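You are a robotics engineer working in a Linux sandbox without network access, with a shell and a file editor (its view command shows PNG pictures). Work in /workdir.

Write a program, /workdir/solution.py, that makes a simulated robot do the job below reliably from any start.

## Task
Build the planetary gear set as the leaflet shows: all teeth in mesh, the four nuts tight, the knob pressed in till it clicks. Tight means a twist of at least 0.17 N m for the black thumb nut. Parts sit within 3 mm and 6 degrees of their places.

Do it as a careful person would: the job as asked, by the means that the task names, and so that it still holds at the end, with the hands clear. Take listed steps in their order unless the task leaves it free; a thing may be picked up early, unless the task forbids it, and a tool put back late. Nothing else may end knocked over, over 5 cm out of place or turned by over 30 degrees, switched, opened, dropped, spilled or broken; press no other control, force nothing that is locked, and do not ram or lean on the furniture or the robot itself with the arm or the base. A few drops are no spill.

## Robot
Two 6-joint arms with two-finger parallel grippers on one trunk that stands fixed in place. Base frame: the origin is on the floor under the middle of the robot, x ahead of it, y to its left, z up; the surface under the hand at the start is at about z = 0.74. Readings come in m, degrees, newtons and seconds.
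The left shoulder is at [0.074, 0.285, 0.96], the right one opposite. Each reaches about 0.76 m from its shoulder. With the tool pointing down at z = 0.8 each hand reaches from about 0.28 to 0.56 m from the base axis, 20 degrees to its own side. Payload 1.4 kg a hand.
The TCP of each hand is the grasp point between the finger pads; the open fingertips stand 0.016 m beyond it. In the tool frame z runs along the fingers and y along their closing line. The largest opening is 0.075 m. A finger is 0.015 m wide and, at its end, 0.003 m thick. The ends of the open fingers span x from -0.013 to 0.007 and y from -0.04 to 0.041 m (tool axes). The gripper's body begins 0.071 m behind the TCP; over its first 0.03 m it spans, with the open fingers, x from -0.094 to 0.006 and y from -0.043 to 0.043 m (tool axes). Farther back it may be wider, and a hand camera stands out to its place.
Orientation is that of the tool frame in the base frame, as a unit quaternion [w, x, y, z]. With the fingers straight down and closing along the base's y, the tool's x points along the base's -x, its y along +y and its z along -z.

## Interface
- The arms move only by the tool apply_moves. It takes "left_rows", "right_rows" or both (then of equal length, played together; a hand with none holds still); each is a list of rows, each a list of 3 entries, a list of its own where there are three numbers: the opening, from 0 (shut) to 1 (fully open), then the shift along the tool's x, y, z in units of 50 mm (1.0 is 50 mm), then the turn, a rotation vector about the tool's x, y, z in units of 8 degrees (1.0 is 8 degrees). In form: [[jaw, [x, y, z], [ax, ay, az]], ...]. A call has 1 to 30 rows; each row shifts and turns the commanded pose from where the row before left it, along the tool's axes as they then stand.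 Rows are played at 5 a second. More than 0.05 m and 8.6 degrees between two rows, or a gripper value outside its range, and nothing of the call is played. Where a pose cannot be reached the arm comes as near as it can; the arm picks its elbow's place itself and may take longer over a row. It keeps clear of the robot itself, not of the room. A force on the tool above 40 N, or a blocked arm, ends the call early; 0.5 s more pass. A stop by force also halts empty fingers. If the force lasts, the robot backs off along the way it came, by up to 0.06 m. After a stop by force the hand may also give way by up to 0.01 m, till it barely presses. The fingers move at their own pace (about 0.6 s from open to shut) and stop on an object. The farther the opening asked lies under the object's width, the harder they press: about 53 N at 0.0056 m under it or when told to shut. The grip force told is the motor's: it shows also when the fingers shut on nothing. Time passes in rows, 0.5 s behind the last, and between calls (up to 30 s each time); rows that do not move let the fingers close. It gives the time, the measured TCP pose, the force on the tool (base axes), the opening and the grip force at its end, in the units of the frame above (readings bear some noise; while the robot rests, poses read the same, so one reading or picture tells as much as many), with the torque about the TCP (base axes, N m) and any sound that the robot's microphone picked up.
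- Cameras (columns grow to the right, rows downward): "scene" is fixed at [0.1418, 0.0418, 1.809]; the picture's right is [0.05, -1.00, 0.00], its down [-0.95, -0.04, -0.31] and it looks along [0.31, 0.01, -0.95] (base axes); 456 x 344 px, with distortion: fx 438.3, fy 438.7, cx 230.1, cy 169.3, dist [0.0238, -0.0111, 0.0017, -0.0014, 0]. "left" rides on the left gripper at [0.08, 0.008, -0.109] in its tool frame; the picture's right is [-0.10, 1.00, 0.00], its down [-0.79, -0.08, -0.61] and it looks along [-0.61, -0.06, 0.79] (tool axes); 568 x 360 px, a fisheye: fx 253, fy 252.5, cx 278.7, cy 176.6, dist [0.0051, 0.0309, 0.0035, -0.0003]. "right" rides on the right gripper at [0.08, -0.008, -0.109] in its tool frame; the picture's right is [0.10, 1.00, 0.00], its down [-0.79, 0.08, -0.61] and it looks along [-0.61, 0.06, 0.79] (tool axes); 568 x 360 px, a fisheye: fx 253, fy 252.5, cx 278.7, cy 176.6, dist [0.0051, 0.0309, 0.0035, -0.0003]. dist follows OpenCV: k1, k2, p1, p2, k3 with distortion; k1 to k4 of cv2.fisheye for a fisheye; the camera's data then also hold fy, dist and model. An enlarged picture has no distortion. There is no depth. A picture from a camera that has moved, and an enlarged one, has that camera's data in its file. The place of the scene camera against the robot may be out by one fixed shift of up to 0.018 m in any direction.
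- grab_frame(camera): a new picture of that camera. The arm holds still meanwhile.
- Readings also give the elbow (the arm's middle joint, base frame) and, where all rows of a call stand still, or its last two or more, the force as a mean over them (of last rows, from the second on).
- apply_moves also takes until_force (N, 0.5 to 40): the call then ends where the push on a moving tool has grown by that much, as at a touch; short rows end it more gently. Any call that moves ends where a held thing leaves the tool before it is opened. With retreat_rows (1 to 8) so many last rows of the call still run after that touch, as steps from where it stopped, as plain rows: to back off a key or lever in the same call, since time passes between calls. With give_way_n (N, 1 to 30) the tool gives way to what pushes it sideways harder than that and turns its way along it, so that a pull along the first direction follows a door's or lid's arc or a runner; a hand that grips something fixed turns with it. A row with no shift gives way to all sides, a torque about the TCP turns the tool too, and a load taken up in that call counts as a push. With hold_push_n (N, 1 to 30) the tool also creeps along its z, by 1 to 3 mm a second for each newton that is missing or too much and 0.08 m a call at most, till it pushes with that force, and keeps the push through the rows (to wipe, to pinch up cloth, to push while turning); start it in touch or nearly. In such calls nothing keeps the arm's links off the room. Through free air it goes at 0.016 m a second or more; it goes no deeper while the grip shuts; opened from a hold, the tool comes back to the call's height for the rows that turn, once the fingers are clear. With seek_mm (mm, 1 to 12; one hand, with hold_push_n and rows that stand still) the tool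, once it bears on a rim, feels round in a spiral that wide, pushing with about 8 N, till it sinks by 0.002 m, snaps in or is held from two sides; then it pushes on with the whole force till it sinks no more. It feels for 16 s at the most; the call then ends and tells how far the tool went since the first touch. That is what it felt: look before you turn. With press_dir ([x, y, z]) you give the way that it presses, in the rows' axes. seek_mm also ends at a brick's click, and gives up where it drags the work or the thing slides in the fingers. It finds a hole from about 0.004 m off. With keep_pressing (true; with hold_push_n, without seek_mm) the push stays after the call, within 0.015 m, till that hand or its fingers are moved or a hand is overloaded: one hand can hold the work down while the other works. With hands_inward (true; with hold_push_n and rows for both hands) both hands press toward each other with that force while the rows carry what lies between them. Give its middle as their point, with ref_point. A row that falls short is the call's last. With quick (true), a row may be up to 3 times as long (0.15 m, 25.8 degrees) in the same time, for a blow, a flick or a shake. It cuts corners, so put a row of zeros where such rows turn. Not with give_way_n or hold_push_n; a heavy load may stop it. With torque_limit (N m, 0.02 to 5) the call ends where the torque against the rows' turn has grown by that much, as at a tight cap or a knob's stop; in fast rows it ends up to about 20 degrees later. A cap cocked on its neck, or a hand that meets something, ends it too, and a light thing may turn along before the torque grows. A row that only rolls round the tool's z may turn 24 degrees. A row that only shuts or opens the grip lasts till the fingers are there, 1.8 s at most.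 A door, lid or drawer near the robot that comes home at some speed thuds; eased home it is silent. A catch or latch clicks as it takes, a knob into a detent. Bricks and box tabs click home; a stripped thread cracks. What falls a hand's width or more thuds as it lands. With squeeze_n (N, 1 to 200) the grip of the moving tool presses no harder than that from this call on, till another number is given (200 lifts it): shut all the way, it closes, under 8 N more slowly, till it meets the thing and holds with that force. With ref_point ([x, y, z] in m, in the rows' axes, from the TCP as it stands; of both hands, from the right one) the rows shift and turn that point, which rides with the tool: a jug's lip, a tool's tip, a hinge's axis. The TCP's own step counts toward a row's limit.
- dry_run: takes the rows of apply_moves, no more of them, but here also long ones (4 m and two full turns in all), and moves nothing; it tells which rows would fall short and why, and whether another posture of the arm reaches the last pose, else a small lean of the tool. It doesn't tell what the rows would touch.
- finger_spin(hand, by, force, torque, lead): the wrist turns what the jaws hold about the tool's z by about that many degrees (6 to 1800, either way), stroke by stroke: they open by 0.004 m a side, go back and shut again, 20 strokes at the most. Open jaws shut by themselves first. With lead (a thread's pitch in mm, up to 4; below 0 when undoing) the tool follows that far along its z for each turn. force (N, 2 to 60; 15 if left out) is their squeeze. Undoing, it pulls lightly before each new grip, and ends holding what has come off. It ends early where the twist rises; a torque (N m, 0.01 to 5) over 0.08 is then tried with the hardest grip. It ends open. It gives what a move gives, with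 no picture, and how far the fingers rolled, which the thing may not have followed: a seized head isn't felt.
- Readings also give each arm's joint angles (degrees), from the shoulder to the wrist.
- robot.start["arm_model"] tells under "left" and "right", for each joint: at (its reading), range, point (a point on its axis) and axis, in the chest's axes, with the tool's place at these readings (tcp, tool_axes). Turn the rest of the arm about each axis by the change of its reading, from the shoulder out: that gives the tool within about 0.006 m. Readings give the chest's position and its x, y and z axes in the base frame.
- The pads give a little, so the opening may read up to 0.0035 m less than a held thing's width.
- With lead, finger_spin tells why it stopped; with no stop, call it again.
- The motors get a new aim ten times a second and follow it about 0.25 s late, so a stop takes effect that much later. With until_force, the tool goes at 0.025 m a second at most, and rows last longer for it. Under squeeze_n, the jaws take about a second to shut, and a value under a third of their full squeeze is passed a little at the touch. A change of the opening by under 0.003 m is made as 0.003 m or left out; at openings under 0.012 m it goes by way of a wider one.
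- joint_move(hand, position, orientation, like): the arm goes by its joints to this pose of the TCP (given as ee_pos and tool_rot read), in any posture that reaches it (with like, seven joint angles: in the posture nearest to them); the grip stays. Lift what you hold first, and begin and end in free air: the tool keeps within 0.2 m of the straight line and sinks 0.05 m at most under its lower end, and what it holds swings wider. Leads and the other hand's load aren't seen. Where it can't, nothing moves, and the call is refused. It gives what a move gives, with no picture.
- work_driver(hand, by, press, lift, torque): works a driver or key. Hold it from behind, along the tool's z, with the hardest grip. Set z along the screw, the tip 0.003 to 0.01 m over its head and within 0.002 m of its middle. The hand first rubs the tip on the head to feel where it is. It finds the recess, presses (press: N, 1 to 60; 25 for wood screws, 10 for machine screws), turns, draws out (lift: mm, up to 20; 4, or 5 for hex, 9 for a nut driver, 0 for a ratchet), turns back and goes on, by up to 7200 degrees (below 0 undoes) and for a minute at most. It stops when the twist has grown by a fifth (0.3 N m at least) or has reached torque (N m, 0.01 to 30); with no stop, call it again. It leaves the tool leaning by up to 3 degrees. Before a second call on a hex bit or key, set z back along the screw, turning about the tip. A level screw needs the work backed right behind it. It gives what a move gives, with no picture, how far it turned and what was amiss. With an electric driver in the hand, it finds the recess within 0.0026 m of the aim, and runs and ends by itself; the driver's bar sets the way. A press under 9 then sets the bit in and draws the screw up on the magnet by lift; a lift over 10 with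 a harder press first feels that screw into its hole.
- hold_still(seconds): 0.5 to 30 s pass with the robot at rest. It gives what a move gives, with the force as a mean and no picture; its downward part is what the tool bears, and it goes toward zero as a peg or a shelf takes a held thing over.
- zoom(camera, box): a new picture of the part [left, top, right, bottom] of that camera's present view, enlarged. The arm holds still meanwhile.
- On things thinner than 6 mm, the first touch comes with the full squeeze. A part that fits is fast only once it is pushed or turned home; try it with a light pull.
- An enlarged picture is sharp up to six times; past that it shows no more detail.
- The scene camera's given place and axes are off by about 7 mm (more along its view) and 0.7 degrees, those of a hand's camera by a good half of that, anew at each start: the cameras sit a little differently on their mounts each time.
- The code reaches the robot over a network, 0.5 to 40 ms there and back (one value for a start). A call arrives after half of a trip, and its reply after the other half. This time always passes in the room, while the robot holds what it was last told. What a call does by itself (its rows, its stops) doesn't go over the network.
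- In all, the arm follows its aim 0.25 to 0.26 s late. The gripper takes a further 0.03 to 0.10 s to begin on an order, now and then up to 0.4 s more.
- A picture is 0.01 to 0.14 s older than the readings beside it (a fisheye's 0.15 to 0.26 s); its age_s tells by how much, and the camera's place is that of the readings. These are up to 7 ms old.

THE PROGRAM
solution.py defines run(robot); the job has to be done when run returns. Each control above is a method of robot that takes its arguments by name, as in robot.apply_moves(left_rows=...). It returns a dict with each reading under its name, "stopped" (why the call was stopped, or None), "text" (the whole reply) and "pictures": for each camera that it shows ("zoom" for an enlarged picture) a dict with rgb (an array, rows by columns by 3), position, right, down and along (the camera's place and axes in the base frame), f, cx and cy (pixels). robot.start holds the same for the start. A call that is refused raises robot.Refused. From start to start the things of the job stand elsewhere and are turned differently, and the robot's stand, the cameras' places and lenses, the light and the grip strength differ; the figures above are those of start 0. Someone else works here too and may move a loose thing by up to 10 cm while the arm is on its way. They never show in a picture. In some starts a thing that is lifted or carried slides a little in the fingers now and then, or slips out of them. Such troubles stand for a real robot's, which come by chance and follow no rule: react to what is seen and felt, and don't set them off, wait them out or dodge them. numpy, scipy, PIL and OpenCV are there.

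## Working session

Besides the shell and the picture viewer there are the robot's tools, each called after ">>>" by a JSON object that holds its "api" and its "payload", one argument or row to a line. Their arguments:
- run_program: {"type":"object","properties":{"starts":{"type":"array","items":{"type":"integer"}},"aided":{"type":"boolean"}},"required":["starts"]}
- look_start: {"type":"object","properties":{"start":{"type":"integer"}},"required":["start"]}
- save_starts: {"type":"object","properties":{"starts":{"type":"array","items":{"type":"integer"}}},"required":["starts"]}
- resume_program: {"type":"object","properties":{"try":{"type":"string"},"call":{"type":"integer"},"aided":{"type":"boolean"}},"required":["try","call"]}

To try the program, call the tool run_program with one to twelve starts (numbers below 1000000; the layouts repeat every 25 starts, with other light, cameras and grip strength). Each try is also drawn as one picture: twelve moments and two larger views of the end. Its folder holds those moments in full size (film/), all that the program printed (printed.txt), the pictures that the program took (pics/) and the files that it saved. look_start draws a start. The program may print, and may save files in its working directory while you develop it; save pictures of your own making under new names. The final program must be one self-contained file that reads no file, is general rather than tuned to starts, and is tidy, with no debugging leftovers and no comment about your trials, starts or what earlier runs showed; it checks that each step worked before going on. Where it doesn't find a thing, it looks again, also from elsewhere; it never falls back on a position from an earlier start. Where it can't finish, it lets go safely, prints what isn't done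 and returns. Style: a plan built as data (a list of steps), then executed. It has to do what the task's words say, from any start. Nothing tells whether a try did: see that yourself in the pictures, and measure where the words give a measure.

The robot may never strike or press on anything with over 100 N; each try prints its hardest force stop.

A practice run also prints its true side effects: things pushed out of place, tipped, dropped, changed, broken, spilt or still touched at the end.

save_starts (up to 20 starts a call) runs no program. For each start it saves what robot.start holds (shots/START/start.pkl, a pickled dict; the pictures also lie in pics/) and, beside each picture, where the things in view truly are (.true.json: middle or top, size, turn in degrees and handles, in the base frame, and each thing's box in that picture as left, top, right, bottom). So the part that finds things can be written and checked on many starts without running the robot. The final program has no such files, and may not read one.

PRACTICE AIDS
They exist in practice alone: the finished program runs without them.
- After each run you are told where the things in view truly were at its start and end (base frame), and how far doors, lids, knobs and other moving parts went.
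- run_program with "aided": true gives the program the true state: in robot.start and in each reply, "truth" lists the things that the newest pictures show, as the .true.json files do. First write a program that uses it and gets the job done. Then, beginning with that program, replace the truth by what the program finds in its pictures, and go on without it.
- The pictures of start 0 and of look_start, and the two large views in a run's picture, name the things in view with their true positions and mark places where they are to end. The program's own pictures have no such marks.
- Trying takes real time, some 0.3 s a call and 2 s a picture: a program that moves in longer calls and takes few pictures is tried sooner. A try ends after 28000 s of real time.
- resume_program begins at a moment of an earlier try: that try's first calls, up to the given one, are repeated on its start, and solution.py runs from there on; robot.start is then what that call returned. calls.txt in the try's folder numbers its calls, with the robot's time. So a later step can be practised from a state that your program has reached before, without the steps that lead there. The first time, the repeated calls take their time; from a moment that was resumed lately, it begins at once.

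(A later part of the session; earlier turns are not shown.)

```bash
cd /workdir && ls && wc -l src/* && cat exp/e4.py && cat tmp/t1.py
```

```text
dev
exp
pics
runs
shots
solution.py
src
start0
tmp
   121 src/10_geometry.py
   233 src/20_shapes.py
   378 src/30_vision.py
   272 src/40_arm.py
   145 src/50_bench.py
    60 src/60_moves.py
   108 src/65_grasps.py
   742 src/70_builder.py
     5 src/90_run.py
  2064 total
RESUME = None
SKIP_TIGHTEN = False
def experiment(robot):
    if SKIP_TIGHTEN: Builder.tighten = lambda self, step: None
    b = restore(*RESUME) if RESUME else Builder(robot)
    left = b.build([s for s in PLAN if s not in b.bench.built or s.finish and b.bench.built[s][2, 3] > (s.home + 0.1) * MM])
    print("left", [s.shape.name for s in left])
import sys,time,gzip,pickle
src=open('/workdir/solution.py').read(); g={'__name__':'sol'}; exec(src,g); globals().update(g)
class R:
    log=[0]; Refused=Exception
g['_REC'][0]=R()
g['note']=lambda *a: None
b=restore('029_start16',188)
for a in b.arms: a.trim=np.zeros(6); a.rows=0
b.setbacks=0
th=b.bench.parts(BUSHING)[0]
F=pickle.load(open('/workdir/runs/029_start16/fits.pkl','rb'))
th.frame=[f for f in F if f[0]==191][0][4][0][1]; th.measured=True
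for without in (None,'planet'):
    if without: b.bench.loose=[t for t in b.bench.loose if t is th or norm(t.middle-th.middle)>0.08]
    for hold in (BY_ITS_ENDS,HOLDS[BUSHING]):
        t=time.time(); P=[b.fitting(PLAN[4],th.frame)]+b.spare_places(th); t1=time.time()
        gr=choose_grasp(b.arms,th,hold,P,b.bench,th)
        print(without,hold.width,gr and (gr.arm.side,gr.purpose.name,180-tilt(th.frame@gr.grip)/DEG,gr.opening),round(t1-t,1),round(time.time()-t1,1))
for th in b.bench.parts(PLANET)+b.bench.parts(BRIDGE):
    t=time.time(); st=[s for s in PLAN if s.shape is th.shape][0]; P=[b.fitting(st,th.frame)]+b.spare_places(th)
    gr=choose_grasp(b.arms,th,HOLDS[th.shape],P,b.bench,th); print(th.shape.name,th.middle.round(3),gr and (gr.arm.side,gr.purpose.name,180-tilt(gr.grip)/DEG),round(time.time()-t,1))
print('-----')
th=b.bench.parts(BUSHING)[0]; fr=resting(BUSHING,th.frame,TABLE); print(fr.round(3), [ (t.shape.name,t.middle.round(3)) for t in b.bench.loose if norm(t.middle-th.middle)<0.15])
print('furniture',b.bench.furniture.room(th.middle[None],0.02),b.bench.furniture.room(th.middle[None],0.06))
for flip in (0,1):
  f2=fr@pose(rx(np.pi),2*BUSHING.middle) if flip else fr
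  for hold in (BY_ITS_ENDS,HOLDS[BUSHING]):
    n=0;best=[]
    for turn,(lean,roll) in product(np.arange(0,360,hold.every),hold.attitudes):
        grip=pose(rz(heading(f2[2,:2])+turn*DEG))@pose(rx(roll*DEG)@ry(-lean*DEG)@POINTING_DOWN,np.array(hold.centres[0])*MM); T=f2@grip
        c=pose_cost(b.arms[1],T,0.035)
        if c<np.inf:
            n+=1; T2=T@pose(position=[MM,0,-14*MM]); cl=carry(T2,hand_skin(hold.width*MM+7*MM))
            best.append((round(cl[:,2].min()/MM-740,1),round(180-tilt(T)/DEG),round(T[2,1],2),round(b.bench.relief().room(cl,MM)/MM,1)))
    print(flip,hold.width,n,sorted(best)[::-1][:5])
```

```bash
cd /workdir && cat src/70_builder*
```

```text
# ---------------------------------------------------------------- the plan

@dataclass(frozen=True, eq=False)
class Step:
    """One part of the leaflet, with its spot on the base. The heights, in mm, are those of its underside: where it
    meets something on the way down, where it rests when put in, and where it is home once it is finished."""
    shape: Shape
    spot: np.ndarray
    gates: tuple
    rest: float
    home: float
    finish: str = ""


CENTRE = np.zeros(3)
PLAN = [Step(RING, CENTRE, (PLATE + 3,), PLATE, PLATE),
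        *(Step(BUSHING, stud, (STUD_TOP,), PLATE, PLATE) for stud in STUDS),
        *(Step(PLANET, stud, (STUD_TOP, PLATE + 26, PLATE + 16), PLATE, PLATE) for stud in STUDS),
        Step(SUN, CENTRE, (PLATE + 12,), PLATE, PLATE),
        Step(BRIDGE, CENTRE, (STUD_TOP,), PLATE + 26, PLATE + 26),
        *(Step(NUT, stud, (STUD_TOP,), STUD_TOP - 1.55, PLATE + 36, "tighten") for stud in STUDS),
        Step(KNOB, CENTRE, (PLATE + 36,), PLATE + 22, PLATE + 14, "press")]


# ---------------------------------------------------------------- the work

AXES = np.r_[np.eye(3), -np.eye(3)]
SPARE_SPOTS = [(0.3, 0.18), (0.33, 0.23), (0.26, 0.2), (0.33, 0.3), (0.32, 0.38)]
NUDGES = np.vstack([np.zeros((2, 2)), circle(1.9, 6)[[0, 3, 1, 4, 2, 5]]]) * MM
WIGGLES = {PLANET: (-4, 4, -9, 9, -15, 15), SUN: (-4, 4, -9, 9, -15, 15), BRIDGE: (-3, 3)}
MOST_LEAN = {NUT: 7.5, BUSHING: 22.5, KNOB: 90}
PITCH, CATCH_TURN, TIGHT, MOST_PUSH, TRIES = 1.25, 45, 0.33, 32, 10
WORK_X = 0.3
SURVEY = {"left": [(0.39, 0.2, 0), (0.47, 0.22, 18), (0.47, 0.44, 18), (0.39, 0.48, 0)],
          "right": [(0.39, -0.08, 0), (0.47, -0.12, 18), (0.47, -0.32, 18), (0.39, -0.33, 0)]}
NEAR_SURVEY = {"left": [(0.27, 0.42, -15), (0.27, 0.24, -15), (0.27, 0.1, -15), (0.42, 0.1, 10)],
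               "right": [(0.27, -0.42, -15), (0.27, -0.24, -15), (0.27, -0.1, -15), (0.45, -0.45, 10)]}


class Trouble(Exception):
    """A step did not work out; it is worth another try."""


class Builder:
    def __init__(self, robot):
        self.robot, self.bench = robot, Bench()
        self.arms = [Arm(robot, side) for side in SHOULDERS]
        self.sightings, self.stand, self.work_y = [], 0, 0.0
        self.taken, self.in_doubt, self.setbacks = None, False, 0

    # ---- moving

    def park(self, arm):
        rest = aimed([0.27, 0.4 * arm.sign, 0.96])
        if norm(arm.tool[:3, 3] - rest[:3, 3]) > 0.04:
            travel(arm, rest, self.bench.relief(), 0)

    def go(self, arm, target, without=None):
        """Travels to a pose, with the other hand out of the way."""
        if target is None:
            raise Trouble("no pose within reach")
        for other in self.arms:
            if other is not arm:
                self.park(other)
        if not travel(arm, target, self.bench.relief(without)):
            self.check_grip(arm)
            raise Trouble("the arm was stopped on its way")

    def nearer_arm(self, point):
        return min(self.arms, key=lambda arm: norm(point - SHOULDERS[arm.side]))

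    def overlook(self, arm, x, y, lean):
        """A wide picture from high above the table."""
        arm.opening = FULL_OPENING
        self.go(arm, aimed([x, y, 0.93], heading(np.array([x, y, 0]) - SHOULDERS[arm.side]) / 2, lean * DEG))
        return arm.glance()

    # ---- the base, and calibration by it

    def check_camera(self, arm):
        for shift in (0.0, 0.05, -0.05):
            view = self.overlook(arm, 0.3 + shift, arm.sign * (0.24 + shift), -5)
            arm.gains = arm.gains * white_balance(view)
            if arm.find_fingers(arm.zoom(carry(arm.tool, [[0, 0.05, 0.016], [0, -0.05, 0.016], [0, 0, -0.03]]), 1.15)):
                return
        raise Trouble("the fingers were not made out")

    def rim_in(self, arm, view):
        votes, middle = Plan(view, TABLE + 0.013, arm.fingers()).rim()
        if votes > 0.21:
            self.bench.base = pose(np.eye(3) if self.bench.base is None else self.bench.base[:3, :3], [*middle[:2], TABLE])
        return votes > 0.21

    def find_base(self):
        spots = [(0.43, 0.14, 10), (0.43, -0.05, 10), (0.34, 0.1, 0), (0.34, -0.1, 0), (0.47, 0.28, 18), (0.47, -0.2, 18)]
        for spot in spots:
            arm = self.nearer_arm(np.array(spot))
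            if self.rim_in(arm, self.overlook(arm, *spot)):
                return
        raise Trouble("the base was not found")

    def base_view(self, arm):
        return arm.zoom(carry(self.bench.base, np.c_[circle(0.1, 8), np.full(8, 0.02)]), 1.0)

    def sight_base(self, arm, level=True, extra=()):
        """Measures the base from where the hand is; extra lists more parts on it. Returns the picture, or None if that failed."""
        bench, view = self.bench, self.base_view(arm)
        if view is None:
            return None
        guess = pose(rz(spin(bench.base)), [*bench.base[:2, 3], TABLE]) if level else bench.base
        model = BASE.carrying([(step.shape, frame) for step, frame in bench.built.items() if step.shape in (BUSHING, BRIDGE)])
        others = [(step.shape, guess @ frame) for step, frame in bench.built.items() if step.shape not in (BUSHING, BRIDGE)]
        others += [(shape, guess @ frame) for shape, frame in extra] + arm.in_view()
        options = dict(shift=np.array([20, 20, 1 if level else 20]) * MM, turn=np.array([0.25, 0.25, 5] if level else [4, 4, 4]) * DEG)
        fit = fit_shape([view], model, guess, others, (3, 2, 1.3, 0.8), **options)
        if fit.score < 0.53 or not level:
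            starts = [shifted(guess, offset) for offset in [np.zeros(3), *np.c_[circle(0.014, 4), np.zeros(4)]]]
            rough = max((fit_shape([view], model, start, others, (14, 9, 5, 3), **options) for start in starts), key=Fit.merit)
            rough = fit_spins([view], model, rough.frame, others, reaches=(2.4, 1.5), **options)
            fit = max(fit, fit_shape([view], model, rough.frame, others, (1.5, 1, 0.8), **options), key=Fit.merit)
        keep("base", view, [(BASE, fit.frame)] + [(a, fit.frame @ b) for a, b in model.riders] + others, fit.score)  #dev
        note("  base", fit.score, gap6(difference(fit.frame, guess)))  #dev
        if fit.score < (0.33 if level and norm(difference(fit.frame, guess)[:3]) < 4 * MM else 0.45):
            return None
        bench.base = fit.frame @ pose(rz(-np.round(wrap(spin(fit.frame) - spin(guess)) / BASE.period) * BASE.period))
        return view

    def need_base(self, arm):
        if not self.sight_base(arm):
            raise Trouble("the base is not where it was")

    def calibrate_arm(self, arm, looks, distance):
        """Sights the base from several sides and solves for the arm's and the camera's errors."""
        arm.opening, count = FULL_OPENING, 0
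        for aside, lean in looks:
            target = viewpoint(arm, self.bench.base[:3, 3] + UP * 0.015, (0.025, 0, distance), self.bench, aside * DEG * arm.sign, lean * DEG)
            if target is None:
                continue
            self.go(arm, target)
            if view := self.sight_base(arm, False) or self.rim_in(arm, arm.glance()) and self.sight_base(arm, False):
                seen = inverse(view.frame) @ self.bench.base
                self.sightings.append((arm, view.angles, seen, self.stand))
                misses = calibrate(self.arms, self.sightings)
                self.bench.base = arm.tool_at(view.angles) @ arm.mount @ seen
                count += 1
        if count < 2:
            raise Trouble("the base could not be measured")
        return misses

    def pull_base(self, spots, way):
        """Draws the base by the leading one of these studs, as much of the way as the arm can follow."""
        def measure(arm, thing):
            self.need_base(arm)
            thing.frame = bench.base @ pose(position=spot)

        bench = self.bench
        spot = max(spots, key=lambda stud: way @ bench.base[:3, :3] @ stud)
        stud = Thing(STUD, bench.base @ pose(position=spot), failures=self.setbacks)
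        ends = [(8 * (1 - share), shifted(bench.base, way * share + 0.032 * unit(way))) for share in (1, 0.9, 0.8, 0.65, 0.5)]
        grasp = choose_grasp(self.arms, stud, HOLDS[STUD], [Purpose("pull", 0, ends, 0.05, 45, False)], bench, BASE)
        if grasp is None:
            raise Trouble("the base is out of reach")
        arm, end = grasp.arm, best_placing(grasp.arm, grasp.grip, grasp.hold.width * MM, grasp.purpose, bench.relief(BASE))[1]
        self.take_hold(stud, grasp, measure)
        start, way, arm.held = arm.tool, (end - stud.frame)[:3, 3] * [1, 1, 0], None
        arm.glide(shifted(start, way), pace=0.012, push=4.5 * unit(way), rest=1)
        bench.base = shifted(bench.base, (arm.tool - start)[:3, 3] * [1, 1, 0])
        self.stand += 1
        self.let_go(arm, grasp.opening, 0.05)

    def draw_near(self):
        """As long as the base has a bare stud, draws it out from between the mats and then to where both hands reach it."""
        spots = [step.spot for step in PLAN if step.shape is BUSHING and step not in self.bench.built]
        for _ in range(4):
            x, y = self.bench.base[:2, 3] - [WORK_X, self.work_y]
            if not spots or abs(x) < 0.025 and abs(y) < 0.035:
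                break
            self.pull_base(spots, np.array([-x, -y if x < 0.025 else np.clip(-y, -0.015, 0.015), 0]))
            self.calibrate_arm(self.nearer_arm(self.bench.base[:3, 3] + [0, 0.05, 0]), [(0, 0), (-50, 20)], 0.12)
            note("pulled", self.bench.base[:3, 3] / MM, spin(self.bench.base) / DEG)  #dev

    def prepare(self):
        """Gets to know the cameras, the arms and the table, and brings the base within easy reach."""
        for arm in self.arms:
            self.park(arm)
        for arm in self.arms:
            self.check_camera(arm)
        self.find_base()
        self.stand += 1
        first = self.nearer_arm(self.bench.base[:3, 3])
        for arm in sorted(self.arms, key=lambda arm: arm is not first):
            self.calibrate_arm(arm, [(0, 10), (-35, 25), (35, 0)], 0.15)
        if not self.bench.surveyed:
            self.work_y = float(self.bench.base[1, 3] - np.clip(self.bench.base[1, 3], -0.12, 0.12))
        self.survey(SURVEY)
        self.draw_near()
        self.calibrate_arm(self.arms[0], [(0, 35), (50, 10), (20, -20)], 0.12)
        misses = self.calibrate_arm(self.arms[1], [(0, 0), (-50, 20), (0, 35), (50, 10), (20, -20)], 0.12)
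        note("calibrated", gap6(np.sqrt((misses ** 2).mean(0))))  #dev
        self.bench.loose = []
        self.survey(SURVEY)
        for knob in self.bench.parts(KNOB):
            self.examine(knob)

    # ---- finding parts

    def wanted(self):
        return [step.shape for step in PLAN if step not in self.bench.built]

    def survey(self, spots):
        views = [(self.overlook(arm, *spot), arm.fingers()) for arm in self.arms for spot in spots[arm.side]]
        if not self.bench.surveyed:
            self.bench.note_furniture(views)
        self.bench.note_parts(views, self.wanted())

    def measure(self, arm, thing):
        """Fits a loose part in an enlarged picture from where the hand is. True if it is there."""
        shape, others = thing.shape, self.bench.assembly() + arm.in_view()
        for _ in range(2):
            view = arm.zoom(thing.middle + AXES * (shape.size / 2 + (5 if thing.measured else 16) * MM), 1.0)
            if view is None:
                return False
            fits = [fit_shape([view], shape, thing.frame, others, (5, 3, 2, 1, 0.6), 6 * MM, 5 * DEG)] if thing.measured else []
            for upright in (True, False):
                if not fits or max(fits, key=Fit.merit).score < 0.58 or (shape is BUSHING and len(fits) > thing.measured):
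                    for floor in self.bench.floors(thing.middle):
                        fits += recognise(view, shape, thing.middle, floor, others, upright)
            fit = max(fits, key=Fit.merit, default=Fit(thing.frame))
            keep(shape.name, view, [(shape, fit.frame)], fit.score)  #dev
            note("  seen", shape.name, fit.score, "tilt", tilt(fit.frame) / DEG, carry(fit.frame, shape.middle) / MM, "moved", (carry(fit.frame, shape.middle) - thing.middle) / MM)  #dev
            if fit.score < 0.48:
                return False
            moved = norm(carry(fit.frame, shape.middle) - thing.middle)
            thing.frame, thing.measured = fit.frame, True
            if tilt(fit.frame) < (5 if shape is BUSHING else 2.5) * DEG:
                thing.frame = turned(fit.frame, swing(fit.frame[:3, 2], UP), thing.middle)
            if moved < 0.014:
                break
        return True

    def examine(self, thing):
        """Takes a close look at a loose part. If it is not there, forgets it and notes what is around instead."""
        bench, arm, views = self.bench, self.nearer_arm(thing.middle), []
        spot = (0.02, 0, 0.11) if thing.shape.size > 0.08 else (0, 0, 0.07)
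        for aside in (0, 40 * DEG * arm.sign):
            arm.opening = FULL_OPENING
            if (target := viewpoint(arm, thing.middle, spot, bench, aside)) is not None:
                self.go(arm, target)
                if self.measure(arm, thing):
                    bench.loose = [other for other in bench.loose if other is thing or norm((other.middle - thing.middle)[:2]) > 9 * MM]
                    return True
                views.append((arm.glance(), arm.fingers()))
        bench.loose.remove(thing)
        bench.empty_spots.append((thing.shape, thing.middle))
        bench.note_parts(views, [thing.shape] * self.wanted().count(thing.shape))
        return False

    def find(self, shape):
        """A measured loose part of this kind."""
        for _ in range(5):
            for spots in (SURVEY, NEAR_SURVEY):
                if not self.bench.parts(shape):
                    self.survey(spots)
            for thing in sorted(self.bench.parts(shape), key=lambda thing: (thing.failures, thing.middle[0] - 0.1 * thing.votes))[:1]:
                if self.examine(thing):
                    return thing
        self.in_doubt = True
        raise Trouble(f"no {shape.name} was found")

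    # ---- taking and letting go

    def take_hold(self, thing, grasp, measure):
        """Closes the fingers on a part, after a last look from just above it."""
        arm, hold = grasp.arm, grasp.hold
        lift = max(0.02, 10 * MM - self.bench.relief().room(carry(thing.frame @ grasp.grip, hand_skin(hold.width * MM)), 3 * MM))
        arm.opening = grasp.opening
        self.go(arm, shifted(thing.frame @ grasp.grip, UP * lift))
        measure(arm, thing)
        tool, leeway = thing.frame @ grasp.grip, 1.6 if hold is BY_ITS_ENDS else 1
        arm.play(arm.line(shifted(tool, UP * lift * 0.7), 0.005) + arm.line(tool, 0.002), 1)
        if arm.settle(tool, UP * 0.01, 1.5 * MM * leeway) > 3 * MM * leeway:
            self.let_go(arm, grasp.opening, lift)
            raise Trouble(f"the hand did not get to the {thing.shape.name}")
        in_hand = inverse(arm.tool) @ thing.frame
< truncated lines 285-473 >
..."""
        return shifted(seat @ pose(rz(turn * DEG)), UP * (self.bench.base[2, 3] + level * MM - seat[2, 3])) @ inverse(arm.held.frame)

    def sink(self, arm, seat, level, wiggles):
        """Lets the held part down to a height, with a few newtons and small turns where it sticks. True if it got there."""
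        turns, stuck = [0, *wiggles], False
        while turns and (before := self.height(arm)) > level:
            stride, push = (3, 3) if stuck else (20, 0)
            arm.glide(self.hand_for(arm, seat, max(level - 3.5, before - stride), turns[0]), pace=0.004 if turns[0] else 0.0013, push=-UP * push, rest=1)
            self.check_grip(arm)
            note("  sink", level, "turn", turns[0], "at", self.height(arm), gap6(difference(arm.tool @ arm.held.frame, seat))[[0, 1, 3, 4, 5]], arm.force)  #dev
            if self.height(arm) > before - (2 if stuck else 15):
                turns, stuck = turns[stuck:], True
        return self.height(arm) <= level

    def catch_thread(self, arm, step, seat):
        """Turns a nut on the tip of its stud. True if it then withstands a light pull."""
        arm.play(arm.line(self.hand_for(arm, seat, step.rest), 0.001)
                 + arm.line(self.hand_for(arm, seat, step.rest - 0.5), 0.0002, (0, 0, -1.5))
                 + arm.line(self.hand_for(arm, seat, step.rest - 0.5, -CATCH_TURN), 0.025, (0, 0, -1.5)), 1)
        low = self.height(arm)
        note("  turned on", low, gap6(difference(arm.tool @ arm.held.frame, seat)), arm.force, arm.twist)  #dev
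        arm.glide(self.hand_for(arm, seat, low + 2, -CATCH_TURN), pace=0.001, push=(0, 0, 3), rest=1)
        self.check_grip(arm)
        note("  pulled", self.height(arm), arm.force)  #dev
        return self.height(arm) < low + 2.5

    def lower(self, arm, step, seat):
        """Takes the held part through its gates, pecking around where it stops on one. True once it is through."""
        wiggles = WIGGLES.get(step.shape, ())
        for gate in step.gates:
            for count, nudge in enumerate(NUDGES):
                aim = shifted(seat, [*nudge, 0])
                if count:
                    arm.glide(self.hand_for(arm, aim, gate + 4), pace=0.02)
                    arm.settle(self.hand_for(arm, aim, gate + 3), arm.held.frame[:3, 3], 1 * MM, 2)
                if self.catch_thread(arm, step, aim) if step.shape is NUT else self.sink(arm, aim, max(gate - 4.5, step.rest + 1.5), wiggles):
                    break
            else:
                return False
            seat = aim
        if step.shape is not NUT:
            self.sink(arm, seat, step.rest + 1.5, wiggles[:2])
        return True

    def inspect(self, arm, step, frame):
        """Looks for a part over its spot, and notes how the gears stand. Returns its frame on the base, if it is seen."""
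        bench = self.bench
        if not (wide := self.sight_base(arm, extra=[(step.shape, frame)])):
            return None
        guess, others = bench.base @ frame, bench.assembly(step) + [arm.fingers()]
        view, play = arm.zoom(carry(guess, step.shape.points), 1.6), 1.5 if step.shape is RING else 0.4
        starts = [shifted(guess, UP * (level * MM - frame[2, 3])) for level in np.arange(step.home, step.gates[0] + 3, 4)]
        options = dict(shift=np.array([play, play, 10]) * MM, turn=np.array([2, 2, 20]) * DEG)
        fit = max((fit_shape([view], step.shape, start, others, (3, 2, 1), **options) for start in starts), key=Fit.merit)
        if step.shape not in (BUSHING, BRIDGE):
            fit = fit_spins([view], step.shape, fit.frame, others, reaches=(2, 1, 0.6), **options)
        keep("placed", view, [(step.shape, fit.frame)], fit.score)  #dev
        note(" placed", fit.score, gap6(difference(inverse(bench.base) @ fit.frame, frame)))  #dev
        for other in [other for other in bench.built if other.shape in (RING, PLANET) and step.shape is PLANET]:
            around = bench.assembly(other) + [(step.shape, fit.frame), arm.fingers()]
            gear = fit_spins([wide], other.shape, bench.base @ bench.built[other], around, reaches=(2, 1, 0.7), shift=0.7 * MM, turn=np.array([0.3, 0.3, 20]) * DEG)
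            note("  gear", gear.score, gap6(difference(inverse(bench.base) @ gear.frame, bench.built[other])))  #dev
            if gear.score > 0.4:
                self.note_built(other, inverse(bench.base) @ gear.frame, other.home)
        return inverse(bench.base) @ fit.frame if fit.score > 0.33 else None

    def note_built(self, step, found, level):
        self.bench.built[step] = pose(rz(spin(found)), [*(found[:2, 3] if step.shape is RING else step.spot[:2]), level * MM])

    def review(self, step, frame, arm=None):
        """Inspects a part's spot from where that hand is, then from other sides, until the part is seen."""
        found = self.inspect(arm, step, frame) if arm else None
        for aside, lean in ((0, 0), (45, 10), (-45, 10)):
            if found is None:
                point = carry(self.bench.base @ frame, step.shape.middle)
                arm = self.nearer_arm(point)
                arm.opening = FULL_OPENING
                self.go(arm, viewpoint(arm, point, (0.02, 0, 0.08), self.bench, aside * DEG, lean * DEG))
                found = self.inspect(arm, step, frame)
        return found

    def accept(self, step, found):
        """Notes a part that was seen over its spot: as built if it is down, else as one to be taken again."""
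        if found is not None and found[2, 3] < (step.rest + 4) * MM:
            self.note_built(step, found, step.rest)
        elif found is not None:
            self.bench.loose.append(Thing(step.shape, self.bench.base @ found, 9, True, -1))
        return step in self.bench.built

    def fit_part(self, step):
        arm, self.in_doubt = self.fetch(step), True
        for _ in range(2):
            seat, opening = self.line_up(arm, step)
            if self.lower(arm, step, seat) or self.is_threaded(step, arm.tool @ arm.held.frame):
                break
        else:
            raise Trouble(f"the {step.shape.name} does not go in")
        frame = pose(rz(spin(inverse(self.bench.base) @ arm.tool @ arm.held.frame)), step.spot + UP * step.rest * MM)
        self.let_go(arm, opening, 0.05)
        arm.set_opening(FULL_OPENING, 3)
        if not self.accept(step, self.review(step, frame, arm)):
            raise Trouble(f"the {step.shape.name} is not in its place")

    # ---- tightening and pressing

    def firm_up(self, arm):
        """Turns on by a few degrees at a time until the wrist bears the wanted twist. True if it came to that."""
        for _ in range(10):
            arm.glide(turned(arm.goal, rz(-3 * DEG), carry(arm.goal, [-1 * MM, 0, 0])), pace=0.008, rest=2)
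            note("  firm", arm.twist, (arm.command - arm.motors)[5] / DEG, gap6(np.r_[0, 0, 0, arm.angles[3:]])[5], arm.heard)  #dev
            if arm.twist > TIGHT:
                return True
        return False

    def tighten(self, step):
        """Runs a nut down its stud stroke by stroke, the last part slowly, and makes it tight."""
        def hand(turn, level):
            return aimed(carry(bench.base, step.spot + UP * (level + 21) * MM), turn) @ pose(position=[1 * MM, 0, 0])

        def swing_of(arm):
            turns = heading(hand(0, 0)[:3, 3] - SHOULDERS[arm.side]) + np.arange(110, -111, -5) * DEG
            return [turn for turn in turns if arm.strain(hand(turn, step.rest)) < np.inf and abs(arm.solve(hand(turn, step.home))[5]) < 101 * DEG]

        bench, opening = self.bench, (HOLDS[NUT].width + 11) * MM
        arm = max(self.arms, key=lambda arm: min(len(swing_of(arm)), 30) - norm(arm.tool[:3, 3] - hand(0, 0)[:3, 3]))
        turns, level, arm.opening = swing_of(arm), bench.built[step][2, 3] / MM, opening
        if len(turns) < 8:
            raise Trouble("the nut is out of reach")
        self.go(arm, hand(turns[0], level + 22))
        self.need_base(arm)
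        arm.glide(hand(turns[0], level), pace=0.002, rest=1)
        arm.settle(hand(turns[0], level), UP * 0.01, 2 * MM, 2)
        while level > step.home - 1.2 * PITCH:
            arm.set_opening(0)
            if abs(arm.width / MM - HOLDS[NUT].width) > 4:
                raise Trouble("the nut was not gripped")
            stroke = [(turns[0], level)]
            while (left := stroke[-1][0] - turns[-1]) > DEG:
                turn = min(left, (23 if stroke[-1][1] > step.home + 0.5 * PITCH else 6) * DEG)
                stroke.append((stroke[-1][0] - turn, stroke[-1][1] - PITCH * turn / (2 * np.pi)))
            free = arm.play([arm.lead(arm.solve(hand(turn, max(low, step.home)))) for turn, low in stroke[1:]], quick=True, torque_limit=0.25)
            note("  stroke", level, (turns[0] - heading(-arm.tool[:3, 0])) / DEG % 360, arm.twist, arm.force, arm.width / MM, arm.reply["stopped"], arm.heard)  #dev
            tight = not free and self.firm_up(arm)
            turn = turns[0] - (turns[0] - heading(-arm.tool[:3, 0]) + 0.5) % (2 * np.pi) + 0.5
            level -= PITCH * max(turns[0] - turn, 30 * DEG) / (2 * np.pi)
            self.note_built(step, bench.built[step], max(level, step.home))
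            if tight:
                self.let_go(arm, opening, 0.05)
                return self.confirm(arm, step)
            arm.set_opening(opening)
            arm.play([arm.lead(arm.solve(hand(back, max(level, step.home)))) for back in np.linspace(turn, turns[0], 10)[1:]], quick=True)
        raise Trouble("the nut does not get tight")

    def press(self, step):
        """Presses the knob with the shut fingertips, harder and harder, until it clicks."""
        def hand(level):
            top = carry(self.bench.base, step.spot + UP * (level * MM + KNOB.height))
            return aimed(top, heading(top - SHOULDERS[arm.side]), 8 * DEG) @ pose(position=[1.4 * MM, 0, -16 * MM])

        def bear(*forces):
            return arm.play([arm.lead(arm.solve(hand(step.home)), (0, 0, -force)) for force in np.linspace(*forces, 7)[1:]], 2)

        arm, force, clicked = self.nearer_arm(self.bench.base[:3, 3]), 0, False
        arm.opening = 0.03
        self.go(arm, hand(step.rest + 15))
        self.need_base(arm)
        arm.set_opening(0)
        arm.settle(hand(step.rest + 5), UP * 16 * MM, 1.2 * MM)
        arm.glide(hand(step.home), pace=0.0015)
        while force < MOST_PUSH and not clicked and bear(force, force + 4):
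            force, clicked = force + 4, "snap" in arm.heard or "click" in arm.heard
            note("  press", force, gap6(difference(arm.tool, hand(step.home), UP * 16 * MM)), arm.force, arm.heard)  #dev
        if arm.in_step:
            bear(force, 0)
        self.let_go(arm, 0, 0.05)
        self.confirm(arm, step)
        if not clicked and force < MOST_PUSH:
            raise Trouble("the knob has not clicked")

    def confirm(self, arm, step):
        """Sees that a finished part is home."""
        arm.set_opening(FULL_OPENING, 3)
        found = self.review(step, pose(self.bench.built[step][:3, :3], step.spot + UP * step.home * MM), arm)
        if found is None or found[2, 3] > (step.home + 3.5) * MM:
            raise Trouble(f"the {step.shape.name} is not home")
        self.note_built(step, found, step.home)

    # ---- the whole job

    def free_hands(self):
        """Sets down what the hands hold, notes where they lost something, and lifts them clear."""
        for arm in self.arms:
            if arm.held and arm.has_lost():
                point = carry(arm.tool @ arm.held.frame, arm.held.shape.middle)
                self.bench.loose.append(Thing(arm.held.shape, pose(position=[*point[:2], self.bench.floors(point)[-1]]), 9, failures=-1))
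                arm.held, self.in_doubt = None, True
            if arm.held:
                self.put_down(arm, self.spare_places(self.taken))
            elif arm.tool[2, 3] < TABLE + 0.13:
                self.let_go(arm, min(max(arm.opening, arm.width + 8 * MM), FULL_OPENING), 0.04)

    def audit(self, step):
        """Looks anew whether a step's part is on the base. True if it is seen there, down or not."""
        if any(thing.measured and self.bench.floors(thing.middle)[0] > TABLE + 0.01 for thing in self.bench.parts(step.shape)):
            return True
        known = self.bench.built.pop(step, None)
        found = self.review(step, self.places(step)[0] if known is None else known)
        if self.accept(step, found) and known is not None:
            self.bench.built[step] = known
        return found is not None

    def recover(self, step):
        """After a mishap, finds out anew where the base is and what is on it."""
        self.free_hands()
        if not self.in_doubt:
            return
        arm = self.nearer_arm(self.bench.base[:3, 3])
        arm.opening = FULL_OPENING
        self.go(arm, viewpoint(arm, self.bench.base[:3, 3] + UP * 0.015, (0.025, 0, 0.12), self.bench))
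        if not self.sight_base(arm):
            self.find_base()
            self.stand += 1
            self.calibrate_arm(self.nearer_arm(self.bench.base[:3, 3]), [(0, 10), (-35, 25), (35, 0)], 0.15)
        self.draw_near()
        if not self.audit(step) and step.shape is PLANET:
            self.audit(next(other for other in PLAN if other.shape is BUSHING and other.spot is step.spot))
        self.in_doubt = False

    def do(self, step):
        """Carries out a step, and before it any earlier one that has come undone."""
        for due in PLAN[:PLAN.index(step) + 1]:
            if due not in self.bench.built:
                note("STEP", PLAN.index(due), due.shape.name)  #dev
                self.fit_part(due)
                if due.finish: checkpoint(self)  #dev
        if step.finish:
            self.in_doubt = True
            getattr(self, step.finish)(step)
        self.in_doubt = False

    def persist(self, action, remedy, *arguments):
        """Tries an action again and again, with the remedy in between. True once it has worked."""
        for attempt in range(TRIES):
            self.setbacks = attempt
            try:
                if attempt:
                    remedy(*arguments)
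                action(*arguments)
                return True
            except (Trouble, self.robot.Refused) as trouble:
                print(f"Trying again, as {trouble}.")
                note("TROUBLE", trouble, true_state())  #dev
        return False

    def withdraw(self):
        self.free_hands()
        for arm in self.arms:
            self.park(arm)

    def build(self, plan):
        """Works through the plan, and returns the steps that are not done."""
        left = list(plan)
        if self.bench.built or self.persist(self.prepare, self.free_hands):
            checkpoint(self)  #dev
            while left and self.persist(self.do, self.recover, left[0]):
                left.pop(0)
                checkpoint(self)  #dev
        self.persist(self.withdraw, self.free_hands)
        return left
```

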